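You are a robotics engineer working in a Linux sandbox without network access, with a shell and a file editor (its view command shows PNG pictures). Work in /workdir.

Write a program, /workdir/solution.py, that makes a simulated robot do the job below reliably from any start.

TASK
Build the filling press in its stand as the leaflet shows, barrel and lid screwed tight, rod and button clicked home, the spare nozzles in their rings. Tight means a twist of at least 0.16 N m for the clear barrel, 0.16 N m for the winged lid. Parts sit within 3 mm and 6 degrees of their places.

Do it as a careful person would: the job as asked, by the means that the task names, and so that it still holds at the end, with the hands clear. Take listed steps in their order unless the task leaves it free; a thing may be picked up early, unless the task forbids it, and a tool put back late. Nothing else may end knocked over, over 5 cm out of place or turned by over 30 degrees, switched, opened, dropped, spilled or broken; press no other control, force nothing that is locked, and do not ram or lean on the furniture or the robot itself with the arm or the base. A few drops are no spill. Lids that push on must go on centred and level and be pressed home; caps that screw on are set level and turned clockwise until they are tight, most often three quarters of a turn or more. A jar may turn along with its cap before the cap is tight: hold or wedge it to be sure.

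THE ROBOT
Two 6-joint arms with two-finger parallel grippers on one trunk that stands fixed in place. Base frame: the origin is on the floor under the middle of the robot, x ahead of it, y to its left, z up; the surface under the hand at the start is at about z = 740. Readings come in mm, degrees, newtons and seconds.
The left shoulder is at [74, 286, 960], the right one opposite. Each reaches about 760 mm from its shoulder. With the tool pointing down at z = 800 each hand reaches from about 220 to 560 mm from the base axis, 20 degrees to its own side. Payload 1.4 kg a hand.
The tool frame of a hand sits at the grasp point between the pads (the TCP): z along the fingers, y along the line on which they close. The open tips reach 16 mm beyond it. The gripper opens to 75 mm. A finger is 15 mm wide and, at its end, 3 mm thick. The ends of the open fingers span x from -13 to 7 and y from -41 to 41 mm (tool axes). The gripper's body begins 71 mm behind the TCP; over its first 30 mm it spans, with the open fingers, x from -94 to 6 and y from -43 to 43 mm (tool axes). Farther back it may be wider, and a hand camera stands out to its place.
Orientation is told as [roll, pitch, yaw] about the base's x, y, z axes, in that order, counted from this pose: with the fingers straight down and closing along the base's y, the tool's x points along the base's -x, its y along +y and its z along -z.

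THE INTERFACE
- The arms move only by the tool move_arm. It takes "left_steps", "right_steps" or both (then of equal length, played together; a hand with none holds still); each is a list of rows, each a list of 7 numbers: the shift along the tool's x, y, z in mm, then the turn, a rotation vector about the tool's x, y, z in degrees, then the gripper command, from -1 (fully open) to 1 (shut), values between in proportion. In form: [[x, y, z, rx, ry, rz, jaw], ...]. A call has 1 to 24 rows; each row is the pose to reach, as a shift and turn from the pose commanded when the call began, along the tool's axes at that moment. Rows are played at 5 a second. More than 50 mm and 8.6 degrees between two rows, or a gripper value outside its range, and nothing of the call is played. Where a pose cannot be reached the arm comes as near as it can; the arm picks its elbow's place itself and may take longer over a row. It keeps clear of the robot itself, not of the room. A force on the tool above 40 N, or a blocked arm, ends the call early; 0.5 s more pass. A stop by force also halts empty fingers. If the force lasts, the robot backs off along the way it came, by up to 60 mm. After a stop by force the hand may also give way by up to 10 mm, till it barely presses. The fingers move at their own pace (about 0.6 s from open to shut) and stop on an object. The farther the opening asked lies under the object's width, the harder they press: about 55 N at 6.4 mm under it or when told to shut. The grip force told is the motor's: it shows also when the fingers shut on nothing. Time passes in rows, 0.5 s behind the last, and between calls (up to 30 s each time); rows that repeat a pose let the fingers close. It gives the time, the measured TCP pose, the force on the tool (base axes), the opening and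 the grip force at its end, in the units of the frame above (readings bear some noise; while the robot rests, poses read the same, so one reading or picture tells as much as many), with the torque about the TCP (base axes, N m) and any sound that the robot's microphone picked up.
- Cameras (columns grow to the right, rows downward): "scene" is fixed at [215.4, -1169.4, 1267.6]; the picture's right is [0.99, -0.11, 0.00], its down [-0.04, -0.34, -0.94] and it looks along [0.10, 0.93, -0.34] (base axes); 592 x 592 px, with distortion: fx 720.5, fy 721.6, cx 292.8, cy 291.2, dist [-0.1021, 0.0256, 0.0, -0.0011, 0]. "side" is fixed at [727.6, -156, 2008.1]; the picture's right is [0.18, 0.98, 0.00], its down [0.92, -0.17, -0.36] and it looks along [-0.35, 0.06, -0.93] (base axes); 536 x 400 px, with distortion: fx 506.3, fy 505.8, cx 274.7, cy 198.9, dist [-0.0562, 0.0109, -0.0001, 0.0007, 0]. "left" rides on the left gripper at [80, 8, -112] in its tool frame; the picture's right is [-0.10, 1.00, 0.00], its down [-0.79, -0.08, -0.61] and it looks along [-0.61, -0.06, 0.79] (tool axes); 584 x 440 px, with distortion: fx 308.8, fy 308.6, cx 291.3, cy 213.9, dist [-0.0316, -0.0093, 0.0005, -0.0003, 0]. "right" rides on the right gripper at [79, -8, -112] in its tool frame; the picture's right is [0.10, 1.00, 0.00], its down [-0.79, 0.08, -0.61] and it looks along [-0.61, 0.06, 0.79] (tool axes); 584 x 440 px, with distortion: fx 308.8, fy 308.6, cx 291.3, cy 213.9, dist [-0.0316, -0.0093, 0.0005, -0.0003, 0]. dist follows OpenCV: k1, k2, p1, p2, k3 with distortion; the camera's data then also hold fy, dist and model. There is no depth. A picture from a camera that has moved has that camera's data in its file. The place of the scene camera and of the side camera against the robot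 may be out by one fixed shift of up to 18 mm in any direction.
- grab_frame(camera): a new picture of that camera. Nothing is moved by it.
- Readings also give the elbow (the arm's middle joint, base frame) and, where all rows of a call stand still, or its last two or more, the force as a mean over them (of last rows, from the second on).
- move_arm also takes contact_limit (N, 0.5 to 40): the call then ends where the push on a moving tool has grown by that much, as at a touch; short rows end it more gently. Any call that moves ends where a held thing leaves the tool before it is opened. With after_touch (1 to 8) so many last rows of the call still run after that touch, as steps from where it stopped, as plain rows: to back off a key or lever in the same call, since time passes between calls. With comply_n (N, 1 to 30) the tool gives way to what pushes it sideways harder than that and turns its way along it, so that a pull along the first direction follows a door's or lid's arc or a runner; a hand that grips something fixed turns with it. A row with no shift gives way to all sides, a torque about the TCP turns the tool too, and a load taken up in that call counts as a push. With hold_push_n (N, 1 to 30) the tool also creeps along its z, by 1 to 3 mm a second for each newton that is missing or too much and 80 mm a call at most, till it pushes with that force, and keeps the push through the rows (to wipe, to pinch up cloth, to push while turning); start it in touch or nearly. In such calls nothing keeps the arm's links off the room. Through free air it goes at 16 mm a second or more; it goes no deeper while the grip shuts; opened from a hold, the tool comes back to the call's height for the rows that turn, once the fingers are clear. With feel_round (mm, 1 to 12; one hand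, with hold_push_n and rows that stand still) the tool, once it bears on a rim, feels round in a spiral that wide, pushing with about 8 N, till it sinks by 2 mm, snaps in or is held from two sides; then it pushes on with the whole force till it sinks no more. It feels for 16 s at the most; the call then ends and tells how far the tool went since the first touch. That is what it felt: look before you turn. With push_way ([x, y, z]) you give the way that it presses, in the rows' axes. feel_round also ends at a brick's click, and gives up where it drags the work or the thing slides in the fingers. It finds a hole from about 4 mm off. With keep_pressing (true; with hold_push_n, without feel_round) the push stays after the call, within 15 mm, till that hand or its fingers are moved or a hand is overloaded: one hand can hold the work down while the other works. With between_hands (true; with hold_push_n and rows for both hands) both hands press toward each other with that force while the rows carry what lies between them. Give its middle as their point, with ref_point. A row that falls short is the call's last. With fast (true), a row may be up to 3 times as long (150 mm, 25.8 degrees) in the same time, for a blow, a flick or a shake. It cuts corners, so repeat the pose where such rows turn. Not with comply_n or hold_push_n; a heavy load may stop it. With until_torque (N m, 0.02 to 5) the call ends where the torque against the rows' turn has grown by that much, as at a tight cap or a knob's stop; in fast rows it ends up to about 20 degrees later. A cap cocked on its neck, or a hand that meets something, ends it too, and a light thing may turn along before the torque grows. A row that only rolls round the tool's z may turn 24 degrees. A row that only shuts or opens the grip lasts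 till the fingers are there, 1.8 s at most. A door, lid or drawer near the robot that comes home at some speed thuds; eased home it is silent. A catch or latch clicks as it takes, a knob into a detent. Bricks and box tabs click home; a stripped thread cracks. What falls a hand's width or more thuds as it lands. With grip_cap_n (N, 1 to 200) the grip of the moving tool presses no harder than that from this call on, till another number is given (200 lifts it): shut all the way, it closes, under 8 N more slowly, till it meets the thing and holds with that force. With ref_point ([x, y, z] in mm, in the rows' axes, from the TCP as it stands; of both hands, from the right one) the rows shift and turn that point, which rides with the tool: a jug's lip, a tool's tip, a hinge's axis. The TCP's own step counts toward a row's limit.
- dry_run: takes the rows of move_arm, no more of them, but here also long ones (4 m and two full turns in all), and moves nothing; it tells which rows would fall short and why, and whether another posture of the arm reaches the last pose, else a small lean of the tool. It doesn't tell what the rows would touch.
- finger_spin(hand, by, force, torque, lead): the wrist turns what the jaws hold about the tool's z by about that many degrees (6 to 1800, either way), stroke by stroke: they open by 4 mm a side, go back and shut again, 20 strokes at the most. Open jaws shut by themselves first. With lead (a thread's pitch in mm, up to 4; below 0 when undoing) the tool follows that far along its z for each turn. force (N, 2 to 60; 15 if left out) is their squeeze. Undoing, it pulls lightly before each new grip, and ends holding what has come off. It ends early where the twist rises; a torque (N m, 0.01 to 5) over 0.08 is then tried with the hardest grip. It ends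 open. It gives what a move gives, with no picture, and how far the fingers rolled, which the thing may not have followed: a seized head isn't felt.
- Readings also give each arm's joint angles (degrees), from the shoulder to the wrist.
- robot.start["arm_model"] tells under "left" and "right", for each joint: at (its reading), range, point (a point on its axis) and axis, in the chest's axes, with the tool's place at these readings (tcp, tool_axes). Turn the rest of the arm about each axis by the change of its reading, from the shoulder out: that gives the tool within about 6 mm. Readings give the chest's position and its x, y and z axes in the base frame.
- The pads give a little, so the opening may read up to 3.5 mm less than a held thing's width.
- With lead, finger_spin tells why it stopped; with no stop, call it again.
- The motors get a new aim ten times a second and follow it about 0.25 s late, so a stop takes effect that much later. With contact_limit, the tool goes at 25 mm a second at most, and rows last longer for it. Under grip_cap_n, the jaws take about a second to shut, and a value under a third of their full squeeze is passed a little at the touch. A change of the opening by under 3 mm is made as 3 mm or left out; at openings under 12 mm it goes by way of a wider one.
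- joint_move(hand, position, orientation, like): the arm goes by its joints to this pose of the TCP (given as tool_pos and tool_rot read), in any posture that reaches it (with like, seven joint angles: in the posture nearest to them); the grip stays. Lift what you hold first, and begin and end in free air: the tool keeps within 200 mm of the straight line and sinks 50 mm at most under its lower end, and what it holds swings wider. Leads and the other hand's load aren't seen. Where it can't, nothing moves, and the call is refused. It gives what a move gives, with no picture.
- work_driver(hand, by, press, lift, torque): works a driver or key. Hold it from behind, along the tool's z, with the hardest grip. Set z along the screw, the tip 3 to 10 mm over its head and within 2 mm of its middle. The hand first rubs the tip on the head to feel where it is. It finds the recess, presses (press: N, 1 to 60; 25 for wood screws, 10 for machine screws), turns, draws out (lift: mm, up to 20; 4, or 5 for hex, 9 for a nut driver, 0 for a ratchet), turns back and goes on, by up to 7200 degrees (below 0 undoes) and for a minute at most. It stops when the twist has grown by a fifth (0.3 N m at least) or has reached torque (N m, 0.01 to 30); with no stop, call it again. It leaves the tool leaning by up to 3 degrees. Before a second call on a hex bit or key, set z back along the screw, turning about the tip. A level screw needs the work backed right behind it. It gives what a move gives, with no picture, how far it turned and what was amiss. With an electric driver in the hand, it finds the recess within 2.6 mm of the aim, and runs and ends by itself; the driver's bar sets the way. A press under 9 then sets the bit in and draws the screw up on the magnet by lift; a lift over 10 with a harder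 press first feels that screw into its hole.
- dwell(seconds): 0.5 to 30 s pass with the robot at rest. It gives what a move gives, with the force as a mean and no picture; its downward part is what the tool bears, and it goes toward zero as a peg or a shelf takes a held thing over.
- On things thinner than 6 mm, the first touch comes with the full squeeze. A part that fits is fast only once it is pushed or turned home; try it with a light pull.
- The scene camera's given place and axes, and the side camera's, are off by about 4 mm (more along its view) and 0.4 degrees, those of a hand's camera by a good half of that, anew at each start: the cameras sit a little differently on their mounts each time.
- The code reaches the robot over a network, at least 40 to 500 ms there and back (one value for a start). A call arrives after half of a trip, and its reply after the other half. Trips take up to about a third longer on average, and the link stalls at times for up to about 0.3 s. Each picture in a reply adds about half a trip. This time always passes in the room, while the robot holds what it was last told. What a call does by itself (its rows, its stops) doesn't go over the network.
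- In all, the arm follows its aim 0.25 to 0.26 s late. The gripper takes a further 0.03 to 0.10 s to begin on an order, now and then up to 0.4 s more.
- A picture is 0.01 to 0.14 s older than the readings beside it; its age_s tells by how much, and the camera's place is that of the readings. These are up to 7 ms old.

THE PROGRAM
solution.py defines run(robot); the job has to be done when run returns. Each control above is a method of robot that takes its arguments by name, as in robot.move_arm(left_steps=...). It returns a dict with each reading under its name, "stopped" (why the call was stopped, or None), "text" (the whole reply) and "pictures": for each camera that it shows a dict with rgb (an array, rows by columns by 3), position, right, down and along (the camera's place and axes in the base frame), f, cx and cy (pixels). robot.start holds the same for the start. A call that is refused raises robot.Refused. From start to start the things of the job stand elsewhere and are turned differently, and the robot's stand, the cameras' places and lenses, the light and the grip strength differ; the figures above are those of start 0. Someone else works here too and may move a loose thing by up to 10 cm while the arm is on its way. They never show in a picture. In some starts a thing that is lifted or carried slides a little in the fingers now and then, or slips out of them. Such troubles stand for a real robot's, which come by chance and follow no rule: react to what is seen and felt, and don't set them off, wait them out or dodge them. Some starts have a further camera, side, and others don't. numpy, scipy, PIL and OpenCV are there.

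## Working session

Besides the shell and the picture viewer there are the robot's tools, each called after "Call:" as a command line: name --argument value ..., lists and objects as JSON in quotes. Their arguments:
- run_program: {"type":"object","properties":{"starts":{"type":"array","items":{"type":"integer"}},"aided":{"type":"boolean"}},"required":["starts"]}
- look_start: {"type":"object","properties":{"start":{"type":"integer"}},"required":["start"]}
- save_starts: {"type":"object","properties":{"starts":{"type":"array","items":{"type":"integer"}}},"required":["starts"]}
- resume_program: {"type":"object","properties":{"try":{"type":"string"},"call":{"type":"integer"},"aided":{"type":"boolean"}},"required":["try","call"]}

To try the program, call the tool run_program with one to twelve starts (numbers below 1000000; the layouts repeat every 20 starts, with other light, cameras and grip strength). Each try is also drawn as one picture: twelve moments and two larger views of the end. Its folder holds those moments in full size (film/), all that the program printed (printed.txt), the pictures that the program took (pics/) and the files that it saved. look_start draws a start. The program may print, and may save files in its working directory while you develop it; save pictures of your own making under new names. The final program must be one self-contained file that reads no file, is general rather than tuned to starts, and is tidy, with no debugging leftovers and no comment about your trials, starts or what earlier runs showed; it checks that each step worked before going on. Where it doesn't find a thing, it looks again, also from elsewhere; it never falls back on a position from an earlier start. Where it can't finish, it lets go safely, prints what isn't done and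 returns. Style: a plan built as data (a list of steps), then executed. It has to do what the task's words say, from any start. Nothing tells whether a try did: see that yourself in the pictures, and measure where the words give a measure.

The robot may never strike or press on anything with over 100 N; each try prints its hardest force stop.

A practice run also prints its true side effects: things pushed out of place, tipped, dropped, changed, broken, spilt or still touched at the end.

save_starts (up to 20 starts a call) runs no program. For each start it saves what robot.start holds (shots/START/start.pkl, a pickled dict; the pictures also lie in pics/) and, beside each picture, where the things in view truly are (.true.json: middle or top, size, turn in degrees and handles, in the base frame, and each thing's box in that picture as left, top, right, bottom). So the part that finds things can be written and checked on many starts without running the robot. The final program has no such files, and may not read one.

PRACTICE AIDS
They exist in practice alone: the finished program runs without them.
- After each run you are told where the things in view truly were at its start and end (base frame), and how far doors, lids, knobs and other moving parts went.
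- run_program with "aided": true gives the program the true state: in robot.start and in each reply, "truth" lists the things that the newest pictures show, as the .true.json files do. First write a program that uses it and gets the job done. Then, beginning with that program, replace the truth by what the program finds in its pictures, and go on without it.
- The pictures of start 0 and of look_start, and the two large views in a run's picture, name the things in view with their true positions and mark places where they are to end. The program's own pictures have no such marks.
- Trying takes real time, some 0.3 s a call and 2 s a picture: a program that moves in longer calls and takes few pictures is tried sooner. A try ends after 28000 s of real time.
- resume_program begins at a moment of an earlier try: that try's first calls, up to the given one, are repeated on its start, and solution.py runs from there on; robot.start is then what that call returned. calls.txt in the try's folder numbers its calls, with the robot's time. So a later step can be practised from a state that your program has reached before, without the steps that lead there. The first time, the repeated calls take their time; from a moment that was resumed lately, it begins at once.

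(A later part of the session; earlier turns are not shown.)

```bash
cd /workdir && cat src/j_job.py
```

```text
# ---------------------------------------------------------------- the job

@dataclass
class Seat:
    """A part's place in the stand's frame, and heights counted from that place."""
    x: float
    z: float
    above: float         # where the part is brought to first
    rims: tuple          # where it may catch on its way down
    rests: float         # where it comes to rest, or is let go if it drops
    drops: bool = False  # whether it falls the rest of the way
    cap: bool = False    # whether it goes over what is there, not into it
    trial: bool = False  # whether it only goes on to try the thread; it first feels how high the rim is


THREAD, MM_PER_DEGREE = 6.0, 3 / 360
SEATS = {"green nozzle": Seat(RING_XS["green nozzle"], 20, above=38, rims=(), rests=1, drops=True),
         "pink nozzle": Seat(RING_XS["pink nozzle"], 20, above=38, rims=(), rests=1, drops=True),
         "ring": Seat(POCKET_X, 44, above=32, rims=(6,), rests=0),
         "yellow nozzle": Seat(POCKET_X, 23, above=50, rims=(), rests=17, drops=True),
         "barrel": Seat(POCKET_X, 47, above=38, rims=(12,), rests=THREAD),
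         "piston": Seat(POCKET_X, 61, above=106, rims=(86,), rests=77, drops=True),
         "rod": Seat(POCKET_X, 72.7, above=86, rims=(11,), rests=1.5),
         "lid": Seat(POCKET_X, 136, above=56, rims=(33, 23, 11), rests=THREAD, cap=True),
         "button": Seat(POCKET_X, 171, above=30, rims=(9.5,), rests=1.5, cap=True)}
LID_TRIAL = replace(SEATS["lid"], above=42, rims=(11,), trial=True)

PLAN = [("set_in", "green nozzle"),
        ("set_in", "pink nozzle"),
        ("set_in", "ring"),
        ("set_in", "yellow nozzle"),
        ("screw_tight", "barrel"),
        ("try_thread", "lid"),
        ("set_in", "piston"),
        ("click_home", "rod"),
        ("screw_tight", "lid"),
        ("click_home", "button")]
TURNING_OVER = [("turn_over", "barrel"), ("screw_tight", "barrel"), ("try_thread", "lid")]

ATTEMPTS = 6
LIGHT_PUSH, FIRM_PUSH, HARD_PUSH = 3.0, 5.0, 10.0
SEARCHES = ((3, 0.7, 0), (5, 1.2, 1.5), (3, 1.5, 4))  # lean, sideways force and radius of each round of feeling for a hole
CLICK_PUSHES = (6, 10, 14, 17, 20, 24)
RISING_TWIST, TIGHT_TWIST = 0.3, 0.5  # as the joints show them, with 0.1 to 0.25 of friction
LAST_TURN = 70.0                      # how far before the thread's end the firm grip takes over
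THREAD_TURN, THREAD_DOUBT = 735.0, 40.0  # how far a tight part is turned back till it comes free
TRIAL_TURN = 30                       # a thread that has taken lets go only after it has been turned in and out again


class Job(Scene):
    """Takes the parts and fits them."""

    def __init__(self, robot):
        super().__init__(robot)
        self.to_do = list(PLAN)

    @property
    def holder(self):
        return next((arm for arm in self.arms.values() if arm.load), None)

    # ------------------------------------------------------------ taking and putting down

    def reach_over(self, grasp):
        """Brings the open hand above the grasp and takes a picture. The grasp counts as failed till the fingers hold the part."""
        self.space.failures.append((grasp.arm, grasp.site.pose * grasp.pose))
        grasp.arm.opening = grasp.site.opening(grasp.hold)
        self.travel(grasp.arm, (grasp.site.pose * grasp.pose).shifted(Z * max(grasp.site.rise, grasp.hold.rise)))
        return grasp.arm.look()

    def close_on(self, thing, pose, grasp):
        arm, tool = grasp.arm, pose * grasp.pose
        arm.settle_at(tool.shifted(Z * 20), 3)
        arm.settle_at(tool, 1.3)
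        if length(arm.tool.pos - tool.pos) > 5:
            log("  off", tool.step_to(arm.tool), arm.exerted(arm.tool.pos)[:3], arm.aim - arm.q)
            raise Trouble(f"the fingers did not get round the {thing.name}")
        before = tool.step_to(arm.tool)[:3]
        arm.grip(thing.force)
        log("  grip", before, tool.step_to(arm.tool)[:3], arm.width)
        held = arm.tool.inverse * pose
        held = held.shifted(-Y * held(Z * grasp.pose(GRIP_POINT)[2])[1])
        arm.load, thing.pose = Load(thing, grasp.hold, held, held), None
        if not arm.holding:
            raise Trouble(f"the fingers missed the {thing.name}")
        self.space.failures.pop()

    def take(self, thing, goal):
        """Picks the part up and gives the site to carry it to: the goal, a place for a new grasp, or None for any free spot."""
        for _ in range(8):
            grasp, destination = self.space.next_carry(thing, goal) or (self.space.loose_grasp(thing), None)
            if not grasp:
                self.drag(thing)
                continue
            log("take", thing.name, grasp.arm.side, "tilt", round(bearing([abs(grasp.pose.axis[2]), grasp.pose.rot[2, 0] * -1])), grasp.hold.fingertips, grasp.hold.from_below, thing.pose.pos,
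                "to goal" if destination is goal else destination and ("relay", destination.pose.pos, upright(destination.pose)))
            thing.pose = grasp.site.pose
            pose = self.measure_loose(thing, self.reach_over(grasp))
            if pose and length(pose.pos - grasp.site.pose.pos) < 7:
                self.close_on(thing, pose, grasp)
                grasp.arm.move_to(grasp.arm.tool.shifted((pose.axis if upright(pose) else Z) * grasp.site.rise))
                self.measure_load(grasp.arm, grasp.arm.look())
                return destination
            self.space.failures.pop()
        raise Trouble(f"the {thing.name} is never where it was seen")

    def measure_loose(self, thing, view):
        """The pose of a loose part as the view shows it; if it doesn't, the part is looked for and None is given."""
        pose = self.measure(thing, view, 3, (-6, 0, 6)) or self.measure(thing, view, 6, range(-18, 19, 6))
        if not pose:
            self.locate(thing, thing.pose.pos)
        return pose

    def drag(self, thing):
        """Draws a part that the fingers cannot get round to a better place, with the shut fingertips resting on it."""
        choice = self.space.best_drag(thing)
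        if not choice:
            raise Trouble(f"the {thing.name} lies where no hand can get at it")
        (arm, tool, shift), planned = choice, thing.pose
        log("drag", thing.name, arm.side, tool.pos, round(angle_between(tool.axis, -Z)), shift)
        arm.opening = 0.0
        self.travel(arm, tool.shifted(Z * 35))
        pose = self.measure_loose(thing, arm.look())
        if pose:
            tool = tool.shifted(pose.pos - planned.pos)
            arm.settle_at(tool.shifted(Z * 8), 2)
            arm.move_to(tool.shifted(-Z * 8), pace=3)
            start = arm.loaded_tool()
            arm.play([arm.pressing_aim(start.shifted(shift * k), start(FINGERTIP) + shift * k, -Z * FIRM_PUSH) for k in np.linspace(0, 1, 20)])
            log("  dragged", tool.step_to(start)[:3], start.step_to(arm.loaded_tool())[:3], SPY.tr(thing.name))
            arm.move_to(arm.tool.shifted(Z * 35))
            thing.pose = thing.pose.shifted(shift)
            self.locate(thing, thing.pose.pos)

    def let_go(self, arm, site):
        load = arm.load
        load.thing.pose, arm.load = arm.tool * load.pose, None
        arm.open_to(site.opening(load.hold))
        arm.move_to(arm.tool.shifted(Z * max(site.rise, load.hold.rise)))

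    def put_down(self, arm, site=None):
        """Sets the load on the table, at the site if the hand can get there."""
        thing = arm.load.thing
        if not site or np.isinf(self.space.placing(arm, site)[1]):
            sites = [] if arm.load.hold.loose else self.space.waysides(thing)
            site = min(sites, key=lambda s: self.space.placing(arm, s)[1], default=None)
            if not site or np.isinf(self.space.placing(arm, site)[1]):
                return self.let_down(arm)
        self.travel(arm, self.space.placing(arm, site)[0].shifted(Z * 30))
        self.measure_load(arm, arm.look())
        tool = self.space.placing(arm, site)[0]
        arm.move_to(tool.shifted(Z * 6))
        arm.move_to(tool.shifted(-Z * 2), pace=4)
        log("  put down", tool.step_to(arm.tool))
        self.let_go(arm, site)
        thing.pose = settled(thing, thing.pose)

    def let_down(self, arm):
        """Lets the load go just over the table, and looks how it has come to rest."""
        thing, tool = arm.load.thing, self.space.letting_down(arm)
        if not tool:
            raise Trouble(f"there is no place to put the {thing.name} down")
        log("  let down", tool.pos, round(angle_between(tool.axis, -Z)), "lean", round(angle_between((tool * arm.load.pose).axis, Z)))
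        self.travel(arm, tool.shifted(Z * 30))
        arm.settle_at(tool, 2)
        self.let_go(arm, Site(tool))
        self.locate(thing, thing.pose.pos)

    def fetch(self, thing, goal):
        """Ends with the part in a hand, in a grasp that suits the goal."""
        for _ in range(6):
            destination = goal if self.holder else self.take(thing, goal)
            if destination is goal and self.suits(self.holder, goal):
                return self.holder
            self.put_down(self.holder, destination if destination is not goal else None)
        raise Trouble(f"no grasp on the {thing.name} suits its seat")

    def suits(self, arm, goal):
        load = arm.load
        fingertips = load.pose.inverse([(-5, 0, 15), (7, 0, 15)])[:, 2].min()
        too_low = load.thing.stands_well and fingertips < load.hold.fingertips - 3
        return not too_low and not load.hold.loose and np.isfinite(self.space.placing(arm, goal)[1])

    # ------------------------------------------------------------ bringing a part into its hole

    def site(self, thing, seat, height, rise):
        touching = [self.stand] + [other for other, place in self.seated.items() if place.pos[0] == seat.x]
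        return Site(self.stand.pose * Pose([seat.x, 0, seat.z + height]), rise, tuple(touching), play=12,
                    lean_effort=3 if thing.shape is BARREL else 1.5, turn_step=60 if thing.shape is RING else 15)

    def entry(self, thing, seat):
        """The site at which the hand is lowest while it brings the part."""
        return replace(self.site(thing, seat, seat.rests, seat.above - seat.rests), swing=TRIAL_TURN * seat.trial)

    def note_seated(self, thing, height):
        """Notes that the part is in its hole, so far above its seat."""
        seat, pose = SEATS[thing.name], thing.pose or self.holder.tool * self.holder.load.pose
        self.seated[thing] = self.brought[thing] = Pose([seat.x, 0, seat.z + height], turn_z(pose.yaw - self.stand.pose.yaw))
        thing.pose = thing.pose and self.stand.pose * self.seated[thing]

    def height(self, thing):
        return self.seated[thing].pos[2] - SEATS[thing.name].z

    def insert(self, thing, seat):
        """Brings the part into its hole, where the hand still holds it, and gives the height that it gets down to."""
        for ahead in (0, 2.5, -2.5, 0, 5, -5):
            site = self.entry(thing, seat)
            arm = self.fetch(thing, site)
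            tool = self.space.placing(arm, site)[0].shifted(Z * site.rise)
            if length(tool.step_to(arm.tool)) > 8:
                self.travel(arm, tool)
            view = arm.look()
            self.measure_load(arm, view)
            place = self.measure_stand(view) * Pose([seat.x, 0, seat.z])
            if not self.suits(arm, self.entry(thing, seat)):
                continue
            tools = [place * Pose(rot=turn_z(a)) * arm.load.pose.inverse for a in range(0, 360, site.turn_step)]
            tool = min(tools, key=lambda t: length(t.step_to(arm.tool)[3:]))
            height = self.lower(arm, seat, place, tool.shifted(np.cross(tool.rot[:, 1], Z) * ahead))
            if height is not None:
                return height
            arm.play([arm.q])
            arm.move_to(tool.shifted(Z * seat.above))
        raise Trouble(f"the {thing.name} does not go into its hole")

    def lower(self, arm, seat, place, tool):
        """Lowers the load past each rim; tool is the pose that has it seated. Gives the height it gets to, or None if it sticks."""
        def height():
            return (place.inverse * arm.loaded_tool() * arm.load.pose).pos[2]

        def touch(pose, rim):
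            if height() > rim + 7:
                arm.settle_at(pose.shifted(Z * (rim + 5)))
            report(arm, place, "over")
            arm.move_to(pose.shifted(Z * (rim - 5)), pace=3)
            report(arm, place, "touch")

        arm.settle_at(tool.shifted(Z * (seat.above - 6)), 1.5)
        if seat.trial:
            beside = tool.shifted(np.cross(tool.rot[:, 1], Z) * 10)
            touch(beside, seat.rims[0])
            tool, place = (pose.shifted(Z * (height() - seat.rims[0])) for pose in (tool, place))
            arm.move_to(beside.shifted(Z * (seat.rims[0] + 12)))
        def gets_below(level):
            """Feels for the hole for as long as the load stands above this height."""
            for search in SEARCHES:
                if height() > level:
                    self.feel(arm, tool.shifted(Z * (height() - 2)), place(Z * (height() - 2)), seat.cap, *search)
                    report(arm, place, "rocked")
            return height() < level

        for rim, below in zip(seat.rims, (*seat.rims[1:], seat.rests)):
            touch(tool, rim)
            if height() > rim + 6 or not gets_below(rim - min(3.5, (rim - below) / 2)):
                return None
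            tool = tool.shifted((arm.loaded_tool().pos - tool.pos) * [1, 1, 0])
        if seat.drops:
            arm.settle_at(tool.shifted(Z * min(seat.rests + 12, height())))
            arm.move_to(tool.shifted(Z * seat.rests), pace=4)
        else:
            self.push(arm, LIGHT_PUSH)
            if height() > seat.rests + 4.5 and gets_below(seat.rests + 4.5):
                self.push(arm, LIGHT_PUSH)
        report(arm, place, "down")
        if seat.trial and height() > seat.rests / 2:
            self.feel(arm, arm.loaded_tool(), place(Z * height()), seat.cap, 2, 0, 0)
            self.push(arm, FIRM_PUSH)
            report(arm, place, "shaken down")
        return height() if height() < seat.rests + 4.5 else None

    def feel(self, arm, tool, point, cap, lean, drag, radius):
        """Rocks the load round under a light push, drawing it the way that hooks its lowest edge behind the rim."""
        angles = np.arange(0, 541, 30)
        aims = []
        for angle, share in zip(angles, np.minimum(1, np.minimum(angles, angles[-1] - angles) / 90)):
            way = turn_z(angle + (90 if cap else -90))[:, 0] * share
            rocked = tool.turned_about(point, rotation(turn_z(angle)[:, 0] * lean * share)).shifted(way * radius)
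            aims.append(arm.pressing_aim(rocked, point, way * drag - Z * LIGHT_PUSH * min(1, (angle + 30) / 90)))
        arm.play(aims)

    def push(self, arm, force):
        """Presses the load straight down where it is."""
        part = arm.loaded_tool() * arm.load.pose
        tool = arm.loaded_tool().turned_about(part.pos, turn_onto(part.axis, Z))
        arm.play([arm.pressing_aim(tool, part.pos, -Z * force)] * 2)

    # ------------------------------------------------------------ parts that are in their holes

    def take_seated(self, thing, turn, firm=True):
        """Grips a part that is in its hole, so that as much as can be of this clockwise turn is in reach."""
        for _ in range(3):
            site = replace(self.site(thing, SEATS[thing.name], 0, 40), pose=thing.pose)
            grasp = self.space.best_stroke(thing, site, turn, firm)
            if not grasp:
                break
            log("  stroke", grasp.arm.side, round(angle_between(grasp.pose.axis, -Z)), grasp.hold.fingertips)
            view = self.reach_over(grasp)
            if thing.shape is LID and self.measure(thing, view, 2.5, range(-45, 46, 5)):
                self.note_seated(thing, self.height(thing) + wrap(thing.pose.yaw - site.pose.yaw) * MM_PER_DEGREE)
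            stand = self.measure_stand(view)
            if abs(wrap(thing.pose.yaw - site.pose.yaw)) < 8:
                self.close_on(thing, stand * self.seated[thing], grasp)
                return grasp.arm
            self.space.failures.pop()
        raise Trouble(f"no hand can get at the {thing.name}")

    def release(self, thing):
        arm, seat = self.holder, SEATS[thing.name]
        if not seat.drops:
            arm.play([arm.q])
        self.let_go(arm, self.site(thing, seat, 0, 29 if thing.shape is PISTON else 40))
        self.note_seated(thing, self.height(thing))
        return arm

    def thread_poses(self, arm, start, angles):
        axis = (start * arm.load.pose).pos
        return [start.turned_about(axis, turn_z(-angle)).shifted(-Z * angle * MM_PER_DEGREE) for angle in angles]

    def room_to_turn(self, arm, way):
        """How far the arm can turn its seated load: clockwise if way is 1, anticlockwise if it is -1."""
        thing, tools = arm.load.thing, self.thread_poses(arm, arm.loaded_tool(), way * np.arange(5, 211, 5))
        efforts = self.space.efforts(arm, thing, arm.load.hold, stack(tools), self.site(thing, SEATS[thing.name], 0, 40), spare=False)
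        return 5.0 * np.cumprod(np.isfinite(efforts)).sum()

    def turn(self, arm, start, first, last, push):
        """Turns the load from one clockwise angle to another, counted from the start, and gives the twist that it then exerts."""
        thing, axis = arm.load.thing, (start * arm.load.pose).pos
        angles = np.linspace(first, last, 4 + int(abs(last - first) / 6))[1:]
        arm.play([arm.pressing_aim(tool, axis, -Z * push) for tool in self.thread_poses(arm, start, angles)])
        if thing in self.seated:
            self.seated[thing] = self.seated[thing].moved([0, 0, (first - last) * MM_PER_DEGREE, 0, 0, first - last])
        return -arm.exerted(axis, -Z * push)[5]

    def turns_left(self, thing):
        return self.height(thing) / MM_PER_DEGREE

    def tighten(self, arm):
        """Turns the seated load clockwise as far as the arm can, and tells whether it got tight."""
        thing, start, angle, twist, all_ = arm.load.thing, arm.loaded_tool(), 0.0, 0.0, []
        room = self.room_to_turn(arm, 1)
        while twist < TIGHT_TWIST and angle < room:
            running = self.turns_left(thing) - LAST_TURN
            if running < 1 and arm.load.hold.effort > 1 and angle > 0:
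                break
            step = min(3 if twist > RISING_TWIST and running < 1 else np.clip(running, 6, 45), room - angle)
            twist = self.turn(arm, start, angle, angle + step, FIRM_PUSH if running < 1 else LIGHT_PUSH)
            angle += step
            all_.append(twist)
        log("  turned", round(angle), "left", round(self.turns_left(thing)), np.array(all_))
        return twist >= TIGHT_TWIST

    def lift_off(self, arm, angles):
        """Turns the load through the angles, which free it from its thread, and lifts it; the rest must stay behind."""
        self.seated.pop(arm.load.thing, None)
        for _ in range(3):
            start = arm.loaded_tool()
            for first, last in zip((0, *angles), angles):
                log("  free", last, round(self.turn(arm, start, first, last, LIGHT_PUSH / 2), 2))
            free = arm.loaded_tool()
            arm.move_to(free.shifted(Z * 35), pace=6)
            if not self.shown_risen(arm.look(), 35):
                return
            arm.settle_at(free.shifted(Z * 10))
            arm.move_to(free, pace=3)
            self.feel(arm, free, (free * arm.load.pose).pos, False, *SEARCHES[0])
            angles = (TRIAL_TURN, -TRIAL_TURN / 2)
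        raise Trouble(f"the {arm.load.thing.name} does not come off")

    def shown_risen(self, view, rise):
        """Whether the view shows the parts of the press that much above their seats rather than in them."""
        press = Group([(thing.shape, seat) for thing, seat in self.seated.items() if seat.pos[0] == POCKET_X])
        stand = search_shape(STAND, [self.stand.pose], view, (2.5, 2.5, 2, 0.2, 0.2, 3), blockers=self.blockers(self.stand, self.stand.pose)).pose
        stayed, risen = (search_shape(press, [stand.shifted(Z * up)], view, (1, 1, 1, 1, 1, 0.5), blockers=[(STAND, stand)]) for up in (0, rise))
        log("  risen?", round(stayed.match, 2), stayed.count, round(risen.match, 2), risen.count, view=view, items=[(press, stayed.pose)])
        return risen.match > max(0.5, stayed.match + 0.1)

    def shown_seated(self, thing, view):
        expected = self.measure_stand(view, without=thing) * self.seated[thing]
        fit = search_shape(thing.shape, [expected], view, (1, 1, 1, 1, 1, 10), blockers=self.blockers(thing, expected))
        log("  check", thing.name, round(fit.match, 2), fit.count, expected.step_to(fit.pose), view=view, items=[(thing.shape, fit.pose)])
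        return fit.match > 0.55 and fit.count > 25 and length(fit.pose.pos - expected.pos) < 4 and angle_between(fit.pose.axis, Z) < 6

    def check(self, thing, arm):
        """Makes sure that the part is in its hole, if need be from other sides."""
        if self.shown_seated(thing, arm.look()):
            return
        for view in best_views(thing.pose.pos, self.overview, 3):
            if any(self.shown_seated(thing, v) for v in self.look_from([(view.side, self.calibration.tool(view.side, view.q))])):
                return
        del self.seated[thing]
        self.locate(thing, thing.pose.pos)
        raise Trouble(f"the {thing.name} was not in its seat")

    # ------------------------------------------------------------ the steps of the plan

    def bring(self, thing):
        if thing not in self.seated:
            seat = SEATS[thing.name]
            self.insert(thing, seat)
            self.note_seated(thing, 0.0 if seat.drops else seat.rests)

    def set_in(self, thing):
        self.bring(thing)
        self.check(thing, self.release(thing) if self.holder else min(self.arms.values(), key=lambda arm: arm.parked))

    def try_thread(self, lid):
        """The barrel's ends look alike, but the lid's thread takes on only one: on the other the lid sinks right down."""
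        barrel = self.things["barrel"]
        if not barrel.top_known:
            takes = self.insert(lid, LID_TRIAL) > THREAD / 2
            log("  thread takes", takes, SPY.tr("barrel"))
            self.lift_off(self.holder, (TRIAL_TURN, -TRIAL_TURN / 2))
            barrel.top_known = True
            if not takes:
                self.to_do[1:1] = TURNING_OVER
        if self.holder:
            self.put_down(self.holder)

    def turn_over(self, thing):
        """Unscrews the part, stands it on the table and from now on takes its other end for the top."""
        thing.top_known = False
        while thing in self.seated:
            to_go = THREAD_TURN - self.turns_left(thing)
            arm = self.take_seated(thing, -to_go - THREAD_DOUBT)
            room = self.room_to_turn(arm, -1)
            if to_go + THREAD_DOUBT <= room or to_go <= THREAD_DOUBT + 1:
                self.lift_off(arm, (-min(to_go + THREAD_DOUBT, room),))
            else:
                start, angle = arm.loaded_tool(), min(room, to_go - THREAD_DOUBT)
                loosen = min(angle, 20) * (to_go > THREAD_TURN - 20)
                log("  loosen", self.turn(arm, start, 0, -loosen, HARD_PUSH) if loosen else "")
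                log("  undo", angle, "of", to_go, self.turn(arm, start, -loosen, -angle, LIGHT_PUSH))
                self.release(thing)
        if self.holder:
            self.put_down(self.holder)
            thing.pose, thing.top_known = end_for_end(thing.shape, thing.pose), True

    def screw_tight(self, thing):
        self.bring(thing)
        for _ in range(30):
            to_go = self.turns_left(thing)
            if to_go < -360:
                break
            tight = self.tighten(self.holder or self.take_seated(thing, max(to_go, 0) + 45, to_go < LAST_TURN + 10))
            arm = self.release(thing)
            if tight:
                self.note_seated(thing, 0.0)
                return self.check(thing, arm)
        raise Trouble(f"the {thing.name} does not get tight")

    def click_home(self, thing):
        self.bring(thing)
        arm = self.holder or self.take_seated(thing, 15)
        for force in CLICK_PUSHES:
            if not arm.clicked:
                self.push(arm, force)
                report(arm, self.stand.pose * self.seated[thing], f"{force} N")
        self.push(arm, LIGHT_PUSH)
        if not arm.clicked:
            raise Trouble(f"the {thing.name} does not click")
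        self.note_seated(thing, 0.0)
        self.check(thing, self.release(thing))

    def recover(self):
        """Gets the hands into free air, and finds a part again that got away."""
        lost = None
        for arm in self.arms.values():
            if arm.parked and not arm.load:
                continue
            arm.play([arm.q] * 2)
            if arm.load and arm.load.thing in self.seated:
                self.release(arm.load.thing)
            elif arm.load and not arm.holding:
                lost, arm.load.thing.pose, arm.load = arm.load.thing, arm.tool * arm.load.pose, None
            if not arm.load:
                arm.open_to(arm.width + 12)
            tools = [arm.tool.shifted(Z * up) for up in (50, 30, 15, 0)]
            arm.move_to(next((t for t in tools if joint_margins(arm.reading_for(t)).min() > 1), arm.tool))
            arm.take_aim()
        if lost:
            self.locate(lost, lost.pose.pos)

    def carry_out(self, action, name):
        for arm in self.arms.values():
            arm.heard = ""
        for attempt in range(ATTEMPTS):
            try:
                if attempt:
                    self.recover()
                return getattr(self, action)(self.things[name])
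            except Trouble as trouble:
                print(f"{name}: {trouble}")
                log("TROUBLE", trouble)
        raise Trouble(f"the {name} could not be fitted")

    def work(self):
        while self.to_do:
            log("=====", *self.to_do[0])
            self.carry_out(*self.to_do[0])
            log("truth", SPY.tr(self.to_do[0][1]))
            self.to_do.pop(0)

    def stand_clear(self):
        if self.holder and self.holder.load.thing in self.seated:
            self.release(self.holder.load.thing)
        elif self.holder:
            self.put_down(self.holder)
        for arm in self.arms.values():
            self.park(arm)


def run(robot):
    job = Job(robot)
    try:
        job.survey()
        job.work()
        print("The filling press is built.")
    except (Trouble, robot.Refused) as trouble:
        print(f"Stopped: {trouble}. Not done: {', '.join(' '.join(step).replace('_', ' ') for step in job.to_do)}.")
    try:
        job.stand_clear()
    except (Trouble, robot.Refused) as trouble:
        print(f"The hands could not be drawn back: {trouble}.")
```

```bash
cd /workdir && cat src/g_space.py src/i_scene.py
```

```text
# ---------------------------------------------------------------- keeping clear, and choosing grasps

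GRIP_POINT = np.array([1.0, 0, 10])  # where a held part's axis passes between the pads
FINGERTIP = np.array([1.0, 0, 15])
FINGER_BALLS = np.array([(x, r, z, r) for z, r, xs in ((13.5, 1.8, (-3.5, 1, 5.5)), (5, 2.6, (-8, -2, 4.5)), (-8, 4, (-17, -7, 3)),
                                                       (-22, 6.5, (-26, -12, 1)), (-38, 10, (-35, -18, -2)), (-55, 13, (-45, -24, -4)))
                         for x in xs])
BODY_BALLS = np.array([(x, y, -84, 23) for x in (-76, -44, -12) for y in (-28, 0, 28)] +
                      [(-44, 0, -120, 45), (-44, 0, -166, 48), (20, 0, -115, 18), (50, 0, -115, 18), (80, 0, -112, 28)])
TRUNK = [box((-300, 168), (-600, 600), (0, 872)),
         *[prism([(arm_base(side) + turn_z(a)[:, 0] * 72)[:2] for a in range(15, 360, 30)], 0, 1000) for side in SIDES]]
OTHER_ARM = {side: box((0, 420), (-s * 330, -s * 700), (960, 1400)) for side, s in SIDES.items()}
TILTS = (-75, -60, -45, -30, -15, 0, 8, 15, 22, 30, 37, 45, 52, 60, 70, 90)
REGRASP_EFFORT = 2.0
DRAG = 80.0
JOINT_RESERVE, JOINT_SPARE = np.array([8, 8, 2, 1.5, 9, 3]), np.array([4, 4, 18, 5, 6, 4])


def stack(poses):
    return Pose([p.pos for p in poses], [p.rot for p in poses])


def column(points):
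    """The room that the points take up, down to below the table."""
    return Hull(np.r_[points, points * [1, 1, 0]])


def hand_balls(opening, load=None):
    """Rows of centre and radius, in the tool's frame, that cover the hand and what it holds."""
    balls = [BODY_BALLS, *[(FINGER_BALLS + [0, opening / 2, 0, 0]) * [1, s, 1, 1] for s in (-1, 1)]]
    if load:
        corners, middle = load.thing.shape.corners, load.thing.shape.centre[2]
        points = np.concatenate([corners + (middle - corners[:, 2:]) * Z * k for k in (0, 0.35, 0.7)])
        balls.append(np.c_[load.pose(points), np.zeros(len(points))])
    return np.concatenate(balls)


def clearance(tools, balls, obstacles, fingertips_low=False, floor=TABLE):
    """For each of a stack of tool poses, the least distance from the obstacles and the floor."""
    points = tools.pos[:, None] + balls[:, :3] @ tools.rot.transpose(0, 2, 1)
    gaps = points[..., 2] - floor + np.where(fingertips_low & (balls[:, 2] > -10), 30, 0)
    low, high = points.min((0, 1)) - 70, points.max((0, 1)) + 70
    for hull in obstacles:
        if (hull.corners.max(0) > low).all() and (hull.corners.min(0) < high).all():
            gaps = np.minimum(gaps, hull.distance(points))
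    return (gaps - balls[:, 3]).min(1)


def reach_effort(arm, tools, spare):
    """How awkward each of a stack of tool poses is for the joints; infinite out of reach."""
    q = inverse(arm.side, tools) - arm.calibration.joint_error(arm.side, np.array([0, 35, 70, 50, 90, 0.0]))
    margins = joint_margins(q)
    effort = 3 * np.exp(-np.maximum(margins, 0) / 6).sum(-1) + ((q[..., 4] - 90) / 50) ** 2 + (q[..., 5] / 120) ** 2
    effort += 8 * spare * np.clip(1 - (margins - JOINT_RESERVE) / JOINT_SPARE, 0, 1).sum(-1)
    return np.where((margins > JOINT_RESERVE).all(-1), effort, np.inf)


def pose_effort(arm, tools, rise, balls, obstacles, spare):
    """The same with the way up from each pose, and with how near the hand comes to the obstacles."""
    effort = np.maximum(reach_effort(arm, tools, spare), reach_effort(arm, tools.shifted(Z * rise), spare))
    within = np.isfinite(effort)
    if within.any():
        tools = Pose(tools.pos[within], tools.rot[within])
        gap, from_trunk = clearance(tools, balls, obstacles, fingertips_low=True), clearance(tools, balls, TRUNK, floor=0)
        effort[within] += np.where(gap > 2.0 * spare, 5 * np.exp(-abs(gap) / 5) + 4 * np.exp(-abs(from_trunk) / 12), np.inf)
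    return effort


def route(arm, goal, obstacles):
    """Joint angles to pass through on a clear way to the goal, over the things and if need be nearer to the shoulder."""
    balls = hand_balls(arm.width, arm.load)

    def gaps(qs):
        return clearance(stack([arm.calibration.tool(arm.side, q) for q in qs]), balls, obstacles)

    def retreats(q):
        tool = arm.calibration.tool(arm.side, q)
        inward = unit((arm_base(arm.side) - tool.pos) * [1, 1, 0])
        options = [arm.reading_for(tool.shifted(Z * up + inward * back)) for up in (40, 80, 130, 180) for back in (0, 0.5 * up, -0.4 * up)]
        options += [q - [0, angle, 0, 0, 0, 0] for angle in (6, 12, 20, 30)]
        return [q, *np.clip(options, JOINT_MIN + 3, JOINT_MAX - 3)]

    def clear(first, last, *least):
        way = [first, *arm.between(first, last, 15)]
        return (gaps(way) > np.linspace(*least, len(way))).all()

    for wanted in (25.0, 10.0, 5.0):
        ends = []
        for q, gap in zip((arm.q, goal), gaps([arm.q, goal])):
            least = min(gap - 3, wanted)
            ends.append([via for via in retreats(q) if gaps([via])[0] > wanted and clear(q, via, least, least)])
        pairs = sorted(itertools.product(*ends), key=lambda p: length(p[0] - arm.q) + length(p[1] - p[0]) + length(goal - p[1]))
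        for first, last in pairs:
            if clear(first, last, wanted - 3, wanted - 3):
                return [first, last, goal]
    raise Trouble(f"the {arm.side} arm finds no clear way")


def grasp_pose(hold, spin, tilt):
    """The tool's pose on a part."""
    axes = tool_axes(spin, tilt)
    below = -min((axes @ (np.array([x, 0, 15.0]) - GRIP_POINT))[2] for x in (-5, 7))
    return Pose(Z * hold.fingertips, turn_x(180 * hold.from_below)) * Pose(Z * below - axes @ GRIP_POINT, axes)


@functools.cache
def grasp_poses(hold, spins):
    return stack([grasp_pose(hold, spin, tilt) for tilt in TILTS for spin in spins])


def upright(pose):
    return pose.axis[2] > 0.9


def end_for_end(shape, pose):
    return pose * Pose(Z * shape.high[2], turn_y(180))


def resting(shape, yaw, lean, point=np.zeros(3)):
    """The pose in which the shape touches the table, its middle over the point and its axis leaning toward the yaw."""
    rot = turn_z(yaw) @ turn_y(lean)
    return Pose([*(point - rot @ shape.centre)[:2], TABLE - (shape.corners @ rot[2]).min()], rot)


def settled(thing, pose):
    """The nearest pose in which the thing rests on the table."""
    lean = min(thing.leans, key=lambda lean: abs(angle_between(pose.axis, Z) - lean))
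    yaw = bearing(pose.axis) if lean % 180 else pose.yaw + lean
    return resting(thing.shape, yaw, lean, pose(thing.shape.centre))


@dataclass
class Load:
    thing: Thing
    hold: Hold
    pose: Pose     # in the tool's frame
    gripped: Pose  # the same as the fingers took it, or after it last slid


@dataclass
class Site:
    """Where a part is taken from or brought to."""
    pose: Pose
    rise: float = 50.0    # how far the hand comes and goes straight up
    touching: tuple = ()  # things that the fingers may come close to
    play: float = 20.0    # how much wider than the part the fingers open
    lean_effort: float = 0.5
    turn_step: int = 15   # the part may come there turned by any multiple of this
    swing: int = 0        # how far the hand must be able to turn it there, either way

    def opening(self, hold):
        return min(hold.width + min(self.play, hold.play), OPEN)


@dataclass
class Grasp:
    arm: Arm
    hold: Hold
    pose: Pose  # of the tool, in the part's frame
    site: Site


class Space:
    """What stands on the table, and how the hands get at it."""

    def __init__(self, things, arms):
        self.things, self.arms, self.rooms = things, arms, {}
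        self.leaflets, self.known_table = [], None
        self.failures = []  # the arms and tool poses of grasps that did not work
        self.beyond = box((0, 1000), (-1000, 1000), (0, TABLE + 120))

    def note_table(self):
        """The table is known wherever a thing of the kit has stood. To the left of that, other people's things may stand."""
        points = [t.pose(t.shape.corners) for t in self.things.values() if t.pose]
        self.known_table = column(np.concatenate(points + ([self.known_table.corners] if self.known_table else [])))
        self.beyond = box((0, 1000), (self.known_table.corners[:, 1].max() + 45, 1000), (0, TABLE + 110))

    def room(self, thing):
        if self.rooms.get(thing, [None])[0] is not thing.pose:
            self.rooms[thing] = thing.pose, [column(thing.pose(solid.corners)) for solid in thing.shape.solids]
        return self.rooms[thing][1]

    def obstacles(self, arm=None, without=()):
        hulls = [*TRUNK, self.beyond, *self.leaflets] + [h for t in self.things.values() if t.pose and t not in without for h in self.room(t)]
        return hulls + [OTHER_ARM[arm.side]] if arm else hulls

    def efforts(self, arm, thing, hold, tools, site, spare=True):
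        """How awkward each of a stack of tool poses at the site is; spare leaves room for what a closer look may change."""
        balls = hand_balls(site.opening(hold))
        effort = pose_effort(arm, tools, max(site.rise, hold.rise), balls, self.obstacles(arm, (thing, *site.touching)), spare)
        lean = np.degrees(np.arccos(np.clip(-tools.rot[:, 2, 2], -1, 1)))
        blind = bool(site.touching) & (tools.rot[:, 2, 0] > 0.2)  # leaning this way, the load hides its hole from the camera
        failed = sum((np.linalg.norm(tools.pos - tool.pos, axis=1) < 40) & ((tools.rot * tool.rot).sum((1, 2)) > 2.75)
                     for failing, tool in self.failures if failing is arm)
        return effort + site.lean_effort * (lean / 30) ** 2 + hold.effort + 4 * blind + 3 * failed

    def grasps(self, thing, site):
        """For each arm, hold and tilt: the least effort of such a grasp at the site, and that grasp."""
        efforts, grasps = [], []
        for arm, hold in itertools.product(self.arms.values(), thing.holds):
            spins = hold.spins if abs(site.pose.axis[2]) > 0.9 else (0, 180)
            poses = grasp_poses(hold, spins)
            effort = self.efforts(arm, thing, hold, site.pose * poses, site).reshape(len(TILTS), -1)
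            efforts += list(effort.min(1))
            grasps += [Grasp(arm, hold, Pose(poses.pos[k], poses.rot[k]), site)
                       for k in effort.argmin(1) + np.arange(len(TILTS)) * len(spins)]
        return np.array(efforts), grasps

    def free_spots(self, thing):
        """Points where the table is known to be there and bare, with room for the thing."""
        points = grid(400, 25) + [450, 0, TABLE]
        points = points[self.known_table.distance(points - Z * 50) < -10]
        gaps = np.min([hull.distance(points - Z * 50) for hull in self.obstacles(without=[thing])], 0)
        spots = []
        for k in np.argsort(-gaps)[:(gaps > thing.shape.high[0] + 18).sum()]:
            if all(length(points[k] - spot) > 55 for spot, _ in spots):
                spots.append((points[k], gaps[k]))
        return spots

    def waysides(self, thing):
        """Sites where the thing can be put down for a new grasp, upright or lying."""
        sites = []
        for k, (spot, gap) in enumerate(self.free_spots(thing)):
            if thing.stands_well:
                sites.append(Site(resting(thing.shape, 37 * k, 0, spot), turn_step=thing.period or 15))
            if thing.lies_well and gap > thing.shape.radius + 10:
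                sites += [Site(resting(thing.shape, 37 * k + yaw, thing.lying_lean, spot)) for yaw in (0, 120, 240)]
        return sites

    def next_carry(self, thing, goal):
        """The grasp and the destination of the first carry on the easiest way to the goal, if there is a way."""
        ends = [thing.pose] if thing.top_known else [thing.pose, end_for_end(thing.shape, thing.pose)]
        takes = [self.grasps(thing, Site(pose)) for pose in ends]
        take = np.array([efforts for efforts, _ in takes])
        sites, leave = [goal], self.grasps(thing, goal)[0][None]
        onward = leave
        if (take + leave).min() > leave.min() + REGRASP_EFFORT:
            sites += self.waysides(thing)
            leave = np.array([self.grasps(thing, site)[0] for site in sites])
            for _ in range(2):
                remaining = (leave + onward.min(0)).min(1) + REGRASP_EFFORT
                onward = leave + np.r_[0, remaining[1:]][:, None]
        total = take + onward.min(0)
        if np.isinf(total.min()):
            return None
        end, kind = np.unravel_index(total.argmin(), total.shape)
        return takes[end][1][kind], sites[onward[:, kind].argmin()]

    def placing(self, arm, site):
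        """The best tool pose that has the arm's load at the site, and its effort."""
        thing, pose = arm.load.thing, arm.load.pose
        if upright(site.pose):
            turns = range(0, 360, site.turn_step)
        else:
            turns = [-bearing(pose.rot[1, [1, 0]] * [1, -1]) + half for half in (0, 180)]
        tools = [site.pose * Pose(rot=turn_z(turn)) * pose.inverse for turn in turns]
        efforts = self.efforts(arm, thing, arm.load.hold, stack(tools), site, spare=False)
        steps = site.swing // site.turn_step
        efforts = np.max([np.roll(efforts, k) for k in range(-steps, steps + 1)], 0)
        return tools[efforts.argmin()], efforts.min()

    def best_stroke(self, thing, site, turn, firm):
        """The grasp in which a seated part can best be given a clockwise turn; firm asks for its first hold."""
        spins, best = tuple(range(0, 360, 15)), (0, None)
        steps = int(np.sign(turn)) * np.arange(min(int(abs(turn) / 15) + 2, 14))
        for arm, hold in itertools.product(self.arms.values(), thing.holds):
            efforts = self.efforts(arm, thing, hold, site.pose * grasp_poses(hold, spins), site).reshape(len(TILTS), -1)
            for (tilt, effort), spin in itertools.product(zip(TILTS, efforts), hold.spins):
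                ahead = effort[(spin // 15 - steps) % len(spins)]
                ahead = ahead[np.cumprod(np.isfinite(ahead)) > 0]
                merit = (1 / (6 + ahead[1:] + 100 * firm * hold.effort)).sum() * (1 if arm.parked else 1.3)
                if merit > best[0] and tilt >= 0 and not hold.from_below:
                    best = merit, Grasp(arm, hold, grasp_pose(hold, spin, tilt), site)
        return best[1]

    # ------------------------------------------------------------ parts that no proper grasp suits

    def loose_grasp(self, thing):
        """The easiest pinch in any heading; a part that cannot be taken lying is pinched so that the hand can tip it up."""
        corners, middle = thing.pose(thing.shape.corners), thing.pose(thing.shape.centre)
        best = np.inf, None
        for arm, heading in itertools.product(self.arms.values(), range(0, 360, 15)):
            way = turn_z(heading)[:, 1]
            across = (corners - middle) @ way
            hold = Hold(round(np.ptp(across)), round(max(middle[2] - TABLE - 10, 4)), play=14, loose=True)
            if hold.width < OPEN - 10:
                foot = Pose([*(middle + way * (across.max() + across.min()) / 2)[:2], TABLE], turn_z(heading))
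< truncated lines 288-313 >
...  def best_drag(self, thing):
        """The arm, the pose in which its shut fingertips rest on the part, and the shift that draws it to a better place."""
        corners, middle = thing.pose(thing.shape.corners), thing.pose(thing.shape.centre)
        others, best = self.obstacles(without=[thing]), (np.inf, None)
        axes = np.array([tool_axes(heading, tilt) @ turn_z(roll) for heading in range(-90, 91, 10)
                         for tilt in range(0, 66, 5) for roll in (-90, 0, 90)])
        for arm, heading in itertools.product(self.arms.values(), range(0, 360, 20)):
            way = turn_z(heading)[:, 0]
            gaps = [min(hull.distance(corners + way * far).min() for hull in others) for far in np.linspace(0, DRAG, 6)]
            end = middle + way * DRAG
            if min(gaps) < min(gaps[0], 8) - 1 or self.known_table.distance(end * [1, 1, 0] + Z * (TABLE - 50)) > 0:
                continue
            point = np.r_[(middle + way * 0.6 * thing.shape.high[1])[:2], corners[:, 2].max()]
            tools = Pose(point - axes @ FINGERTIP, axes)
            efforts = np.maximum(*(self.efforts(arm, thing, Hold(0, 0, play=0), tools.shifted(way * far), Site(thing.pose, 35))
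                                   for far in (0, DRAG)))
            efforts += abs(length((end - arm_base(arm.side))[:2]) - 400) / 5 - min(gaps[-1], 50) / 5
            if efforts.min() < best[0]:
                best = efforts.min(), (arm, Pose(tools.pos[efforts.argmin()], axes[efforts.argmin()]), way * DRAG)
        return best[1]


# ---------------------------------------------------------------- looking at the table

# Poses of the left hand for looking over the table (x, y, z, heading, tilt, roll); the right hand's are their mirror images.
SURVEY = [(310, 240, 990, 0, 0, 0), (400, 240, 980, -10, 12, 0), (470, 210, 960, -10, 30, 20), (400, 290, 950, -45, 30, 0),
          (280, 320, 980, -85, 0, 0), (280, 120, 980, -100, 10, 0), (320, 50, 970, 0, 8, 0), (420, 40, 960, -10, 20, -30),
          (470, 20, 960, -5, 40, 25), (370, 60, 1000, 25, 28, 0), (280, 140, 970, 60, 5, 0), (360, 200, 1080, -15, 45, -35)]
SURVEY_MIDDLE = 35.0


class Scene:
    """The arms, and what their cameras have shown of the things on the table."""

    def __init__(self, robot):
        self.things, self.calibration = kit(), Calibration(robot.start)
        self.arms = {side: Arm(robot, side, self.calibration) for side in SIDES}
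        self.space = Space(self.things, self.arms)
        self.stand, self.overview = self.things["stand"], []
        self.seated, self.brought = {}, {}  # in the stand's frame: the parts that are in their holes, and that were let go there

    def park(self, arm):
        if not arm.parked:
            arm.play(route(arm, PARKED[arm.side], self.space.obstacles(arm)), pace=45)

    def travel(self, arm, tool):
        for other in self.arms.values():
            if other is not arm:
                self.park(other)
        arm.play(route(arm, arm.reading_for(tool), self.space.obstacles(arm)))

    def look_from(self, places):
        """A picture from each pair of side and tool pose that is in reach and clear of the things."""
        views = []
        for side, tool in places:
            arm = self.arms[side]
            tools = stack([tool.shifted(Z * up) for up in (0, 30, 60)])
            fine = clearance(tools, hand_balls(OPEN, arm.load), self.space.obstacles(arm)) > 30
            fine &= joint_margins(arm.reading_for(tool)).min() > 1
            if fine.any():
                arm.opening = arm.opening if arm.load else OPEN
                self.travel(arm, tool.shifted(Z * 30 * fine.argmax()))
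                views.append(arm.look())
        return views

    def survey(self):
        """Photographs the table, works out where the arms truly are and finds all the things."""
        for arm in self.arms.values():
            arm.aim = PARKED[arm.side]
            arm.take_aim()
        views = self.overview = self.look_from([
            (side, Pose([x, SURVEY_MIDDLE + s * y, z], tool_axes(s * heading, tilt) @ turn_z(s * roll)))
            for side, s in SIDES.items() for x, y, z, heading, tilt, roll in SURVEY])
        log("survey", len(views), survey=views)
        points = self.calibration.adjust_to_pictures(views)
        points = views[0].camera.inverse(points)
        marks, things = {}, list(self.things.values())
        for group, lifts in ((things[:4], range(-6, 3)), (things[4:], (-1, 0, 1))):
            marks.update(self.find_landmarks(group, views, lifts))
            self.calibration.adjust_to_landmarks()
            self.calibration.update(views)
            for thing, mark in marks.items():
                thing.pose = mark.pose
            self.space.leaflets = leaning_sheets(views[0].camera(points))
        for thing in things:
            if not thing.pose:
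                self.locate(thing, np.array([400, SURVEY_MIDDLE, TABLE]))
        self.space.note_table()

    def find_landmarks(self, things, views, lifts):
        edge_map, marks = EdgeMap(views), {}
        for thing in things:
            seen = self.find(thing, views, edge_map, lifts, 0.65)
            if seen and thing.shape is not ROD:
                marks[thing] = self.calibration.add_landmark(thing.shape, thing.pose, seen, best_views(seen.pos, views))
        return marks

    def blockers(self, thing, pose):
        """The things that may hide parts of this one; what has been fitted is looked at through the barrel."""
        own = (thing, *self.seated) if thing is self.stand else (thing,)
        others = [t for t in self.things.values() if t.pose and t not in own and not (t.shape.clear and thing in self.brought)]
        return [(t.shape, t.pose) for t in others if length(t.pose.pos - pose.pos) < 260]

    def outer_shape(self, thing, without=None):
        """The stand is seen together with the parts that are in it."""
        if thing is not self.stand:
            return thing.shape
        return Group([(STAND, Pose())] + [(t.shape, seat) for t, seat in self.seated.items() if t.pose and t is not without])

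    def trial_poses(self, thing, edge_map, lifts):
        """Free places on the table where the thing seems to be."""
        count = 4 if thing.shape.radius > 80 else 25
        trials = [pose for lean in thing.leans for pose in edge_map.candidates(thing.shape, rest_poses(thing, lean), count, lifts)]
        others = [t for t in self.things.values() if t.pose and t is not thing and t not in self.seated]
        taken = self.space.leaflets + [hull for t in others for hull in self.space.room(t)]
        return [pose for pose in trials if all(hull.distance(pose(thing.shape.centre) * [1, 1, 0] + Z * TABLE) > 3 for hull in taken)]

    def perches(self, thing):
        """Poses off the table in which the thing may be: the rod in the block, and any part about its seat."""
        feet, block = [], self.things["block"].pose
        if thing.shape is ROD and block:
            feet += [block * Pose(ROD_HOLE * [end, 1, 1]) for end in (1, -1)]
        if thing in self.brought:
            feet += [self.stand.pose * self.brought[thing].shifted(Z * up) for up in (0, 6, 12)]
        leans = [np.eye(3)] + [rotation(turn_z(a)[:, 0] * 6) for a in range(0, 360, 45)]
        return [foot * Pose(Z * 14, lean) * Pose(-Z * 14) for foot in feet for lean in leans]

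    def agreement(self, thing, pose, views, lean_leeway):
        """How well the views show the thing at about this pose, and the pose that fits them best."""
        shape, near, blockers = self.outer_shape(thing), best_views(pose(thing.shape.centre), views, 8), self.blockers(thing, pose)
        if len(near) < 2 or not has_colour(thing, pose, near, blockers):
            return 0.0, pose
        fit = fit_shape(shape, pose, near, (4, 4, 3, lean_leeway, lean_leeway, 4), blockers=blockers)
        if fit.match < 0.4:
            return fit.match, fit.pose
        singles = [fit_shape(shape, fit.pose, [view], (1, 1, 1, 0.2, 0.2, 1), blockers=blockers, reach=3) for view in near]
        return sum(f.match * f.count for f in singles) / max(sum(f.count for f in singles), 1), fit.pose

    def find(self, thing, views, edge_map, lifts, least):
        """Notes where the thing rests, if the views show it well enough, and gives the pose that it seems to have in them."""
        best, seen, all_ = least, None, []
        for on_table, poses in ((True, self.trial_poses(thing, edge_map, lifts)), (False, self.perches(thing))):
            for pose in poses:
                match, pose = self.agreement(thing, pose, views, 0.3 if on_table else 3)
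                if on_table:
                    match -= 0.04 * (abs(angle_between(pose.axis, Z) - thing.leans[0]) > 5) + 0.15 * (thing.shape is ROD)
                if self.space.known_table:
                    match -= max(self.space.known_table.distance(pose(thing.shape.centre) * [1, 1, 0] + Z * 600), 0) / 1500
                match += 0.08 * thing.shape.clear
                all_.append(match)
                if match > best:
                    best, seen, found = match, pose, settled(thing, pose) if on_table else pose
        if seen:
            thing.note_found(found)
        log("  find", thing.name, np.sort(all_)[::-1][:3], seen and (thing.pose(thing.shape.centre), round(angle_between(seen.axis, Z))), SPY.tr(thing.name))
        return seen

    def locate(self, thing, point):
        """Looks for a thing that is not where it was: first round that point, then over the whole table."""
        for chosen, least in ((best_views(point * [1, 1, 0] + Z * TABLE, self.overview, 6), 0.68), (self.overview, 0.62)):
            views = self.look_from([(v.side, self.calibration.tool(v.side, v.q)) for v in self.overview if v in chosen])
            log("  locate", thing.name, len(views), survey=views)
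            if self.find(thing, views, EdgeMap(views), (-1, 0, 1), least):
                self.space.note_table()
                return
        raise Trouble(f"the {thing.name} is nowhere to be seen")

    # ------------------------------------------------------------ measuring from close by

    def measure(self, thing, view, leeway=3.0, turns=(0,), without=None):
        """The pose of a thing at rest as this view shows it, or None if it isn't about where it was."""
        shape, middle = self.outer_shape(thing, without), thing.pose(thing.shape.centre)
        blockers = self.blockers(thing, thing.pose) + ([(without.shape, without.pose)] if without else [])
        poses = [thing.pose.turned_about(middle, turn_z(turn)) for turn in turns]
        fit = search_shape(shape, poses, view, (leeway, leeway, 2 if thing is self.stand else 0.4 * leeway, 0.2, 0.2, 3), blockers=blockers)
        log("  measure", thing.name, round(fit.match, 2), fit.count, thing.pose.step_to(fit.pose), view=view, items=[(shape, fit.pose)])
        if fit.match < 0.55 or fit.count < 40:
            return None
        thing.pose = thing.pose.moved(thing.pose.step_to(fit.pose) * [1, 1, 0, 0, 0, 1])
        return fit.pose

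    def shows_stand(self, view):
        return len(shown_edges(STAND, self.stand.pose, view)) > 250

    def glance_at_stand(self, view):
        """A view of the stand from the nearest pose that shows it well; the hand then goes back to where it was."""
        arm, trial = self.arms[view.side], copy.copy(view)
        aim, tool, obstacles = arm.aim, arm.tool, self.space.obstacles(arm)
        ahead = np.cross(tool.rot[:, 1], Z)
        for dip, back in sorted(itertools.product((0, 10, 20, 30), (0, 40, 80, 120, 160)), key=lambda pair: pair[0] + pair[1] / 4):
            pose = tool.moved(np.r_[Z * 15 - ahead * back, tool.rot[:, 1] * dip])
            trial.move_to(pose * self.calibration.mount(arm.side))
            if (joint_margins(arm.reading_for(pose)).min() > 2 and len(shown_edges(STAND, self.stand.pose, trial)) > 400
                    and clearance(stack([pose]), hand_balls(arm.width, arm.load), obstacles)[0] > 12):
                self.travel(arm, pose)
                view = arm.look()
                arm.play(route(arm, aim, obstacles))
                log("  glance", dip, back)
                break
        return view

    def measure_stand(self, view, without=None):
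        """The stand's pose as this view shows it. Where that shows too little, a second view tells how far off it is."""
        whole = view if self.shows_stand(view) else self.glance_at_stand(view)
        pose = self.measure(self.stand, whole, 2.5, without=without) or self.measure(self.stand, whole, 5, range(-14, 15, 2), without)
        if not pose:
            self.locate(self.stand, self.stand.pose.pos)
        for thing, seat in self.seated.items():
            thing.pose = thing.pose and self.stand.pose * seat
        if not pose:
            raise Trouble("the stand was not seen where it had been")
        if whole is view:
            return pose
        shape = self.outer_shape(self.stand, without)
        sight = turn_onto(Z, pose([POCKET_X, 0, 120]) - view.camera.pos)
        fit = search_shape(shape, [pose], view, (1.2, 1.2, 0.1, 0.01, 0.01, 0.01), sight, self.blockers(self.stand, pose))
        log("  refined", round(fit.match, 2), fit.count, pose.step_to(fit.pose)[:3], view=view, items=[(shape, fit.pose)])
        return fit.pose if fit.match > 0.65 and fit.count > 80 else pose

    def measure_load(self, arm, view):
        """Finds the part between the fingers, where it may have slid or turned."""
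        load, tool = arm.load, arm.tool
        if not arm.holding:
            raise Trouble(f"the {load.thing.name} is not in the fingers as it should be")
        if load.hold.loose:
            return
        shape, gripped, leeway = load.thing.shape, tool * load.gripped, (1.5, 1, 1.5, 0.5, 2, 1)
        fit = first = search_shape(shape, [gripped], view, leeway, tool.rot)
        slid = search_shape(shape, [gripped.shifted(gripped.axis * far) for far in range(-15, 16, 3)], view, (0.6, *leeway[1:]), tool.rot)
        log("   slid?", round(slid.match, 2), round(first.match, 2), gripped.step_to(slid.pose)) if length(slid.pose.pos - first.pose.pos) > 2 else None
        if slid.match > fit.match + 0.05:
            fit = slid
        if fit.match < 0.68:
            turned = [gripped.turned_about(tool(GRIP_POINT), rotation(tool.rot[:, 1] * turn)) for turn in range(-30, 31, 3)]
            wider = search_shape(shape, turned, view, (5, 1, 5, 1, 3, 1.5), tool.rot)
            log("   wider", round(wider.match, 2), round(fit.match, 2), load.pose.step_to(tool.inverse * wider.pose))
            fit = wider if wider.match > max(fit.match + 0.12, 0.6) else fit
        log("  in hand", round(fit.match, 2), fit.count, load.gripped.step_to(tool.inverse * fit.pose), view=view, items=[(shape, fit.pose)])
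        if fit.match > 0.4:
            load.pose = tool.inverse * fit.pose
            load.gripped = load.gripped if fit is first else load.pose
```

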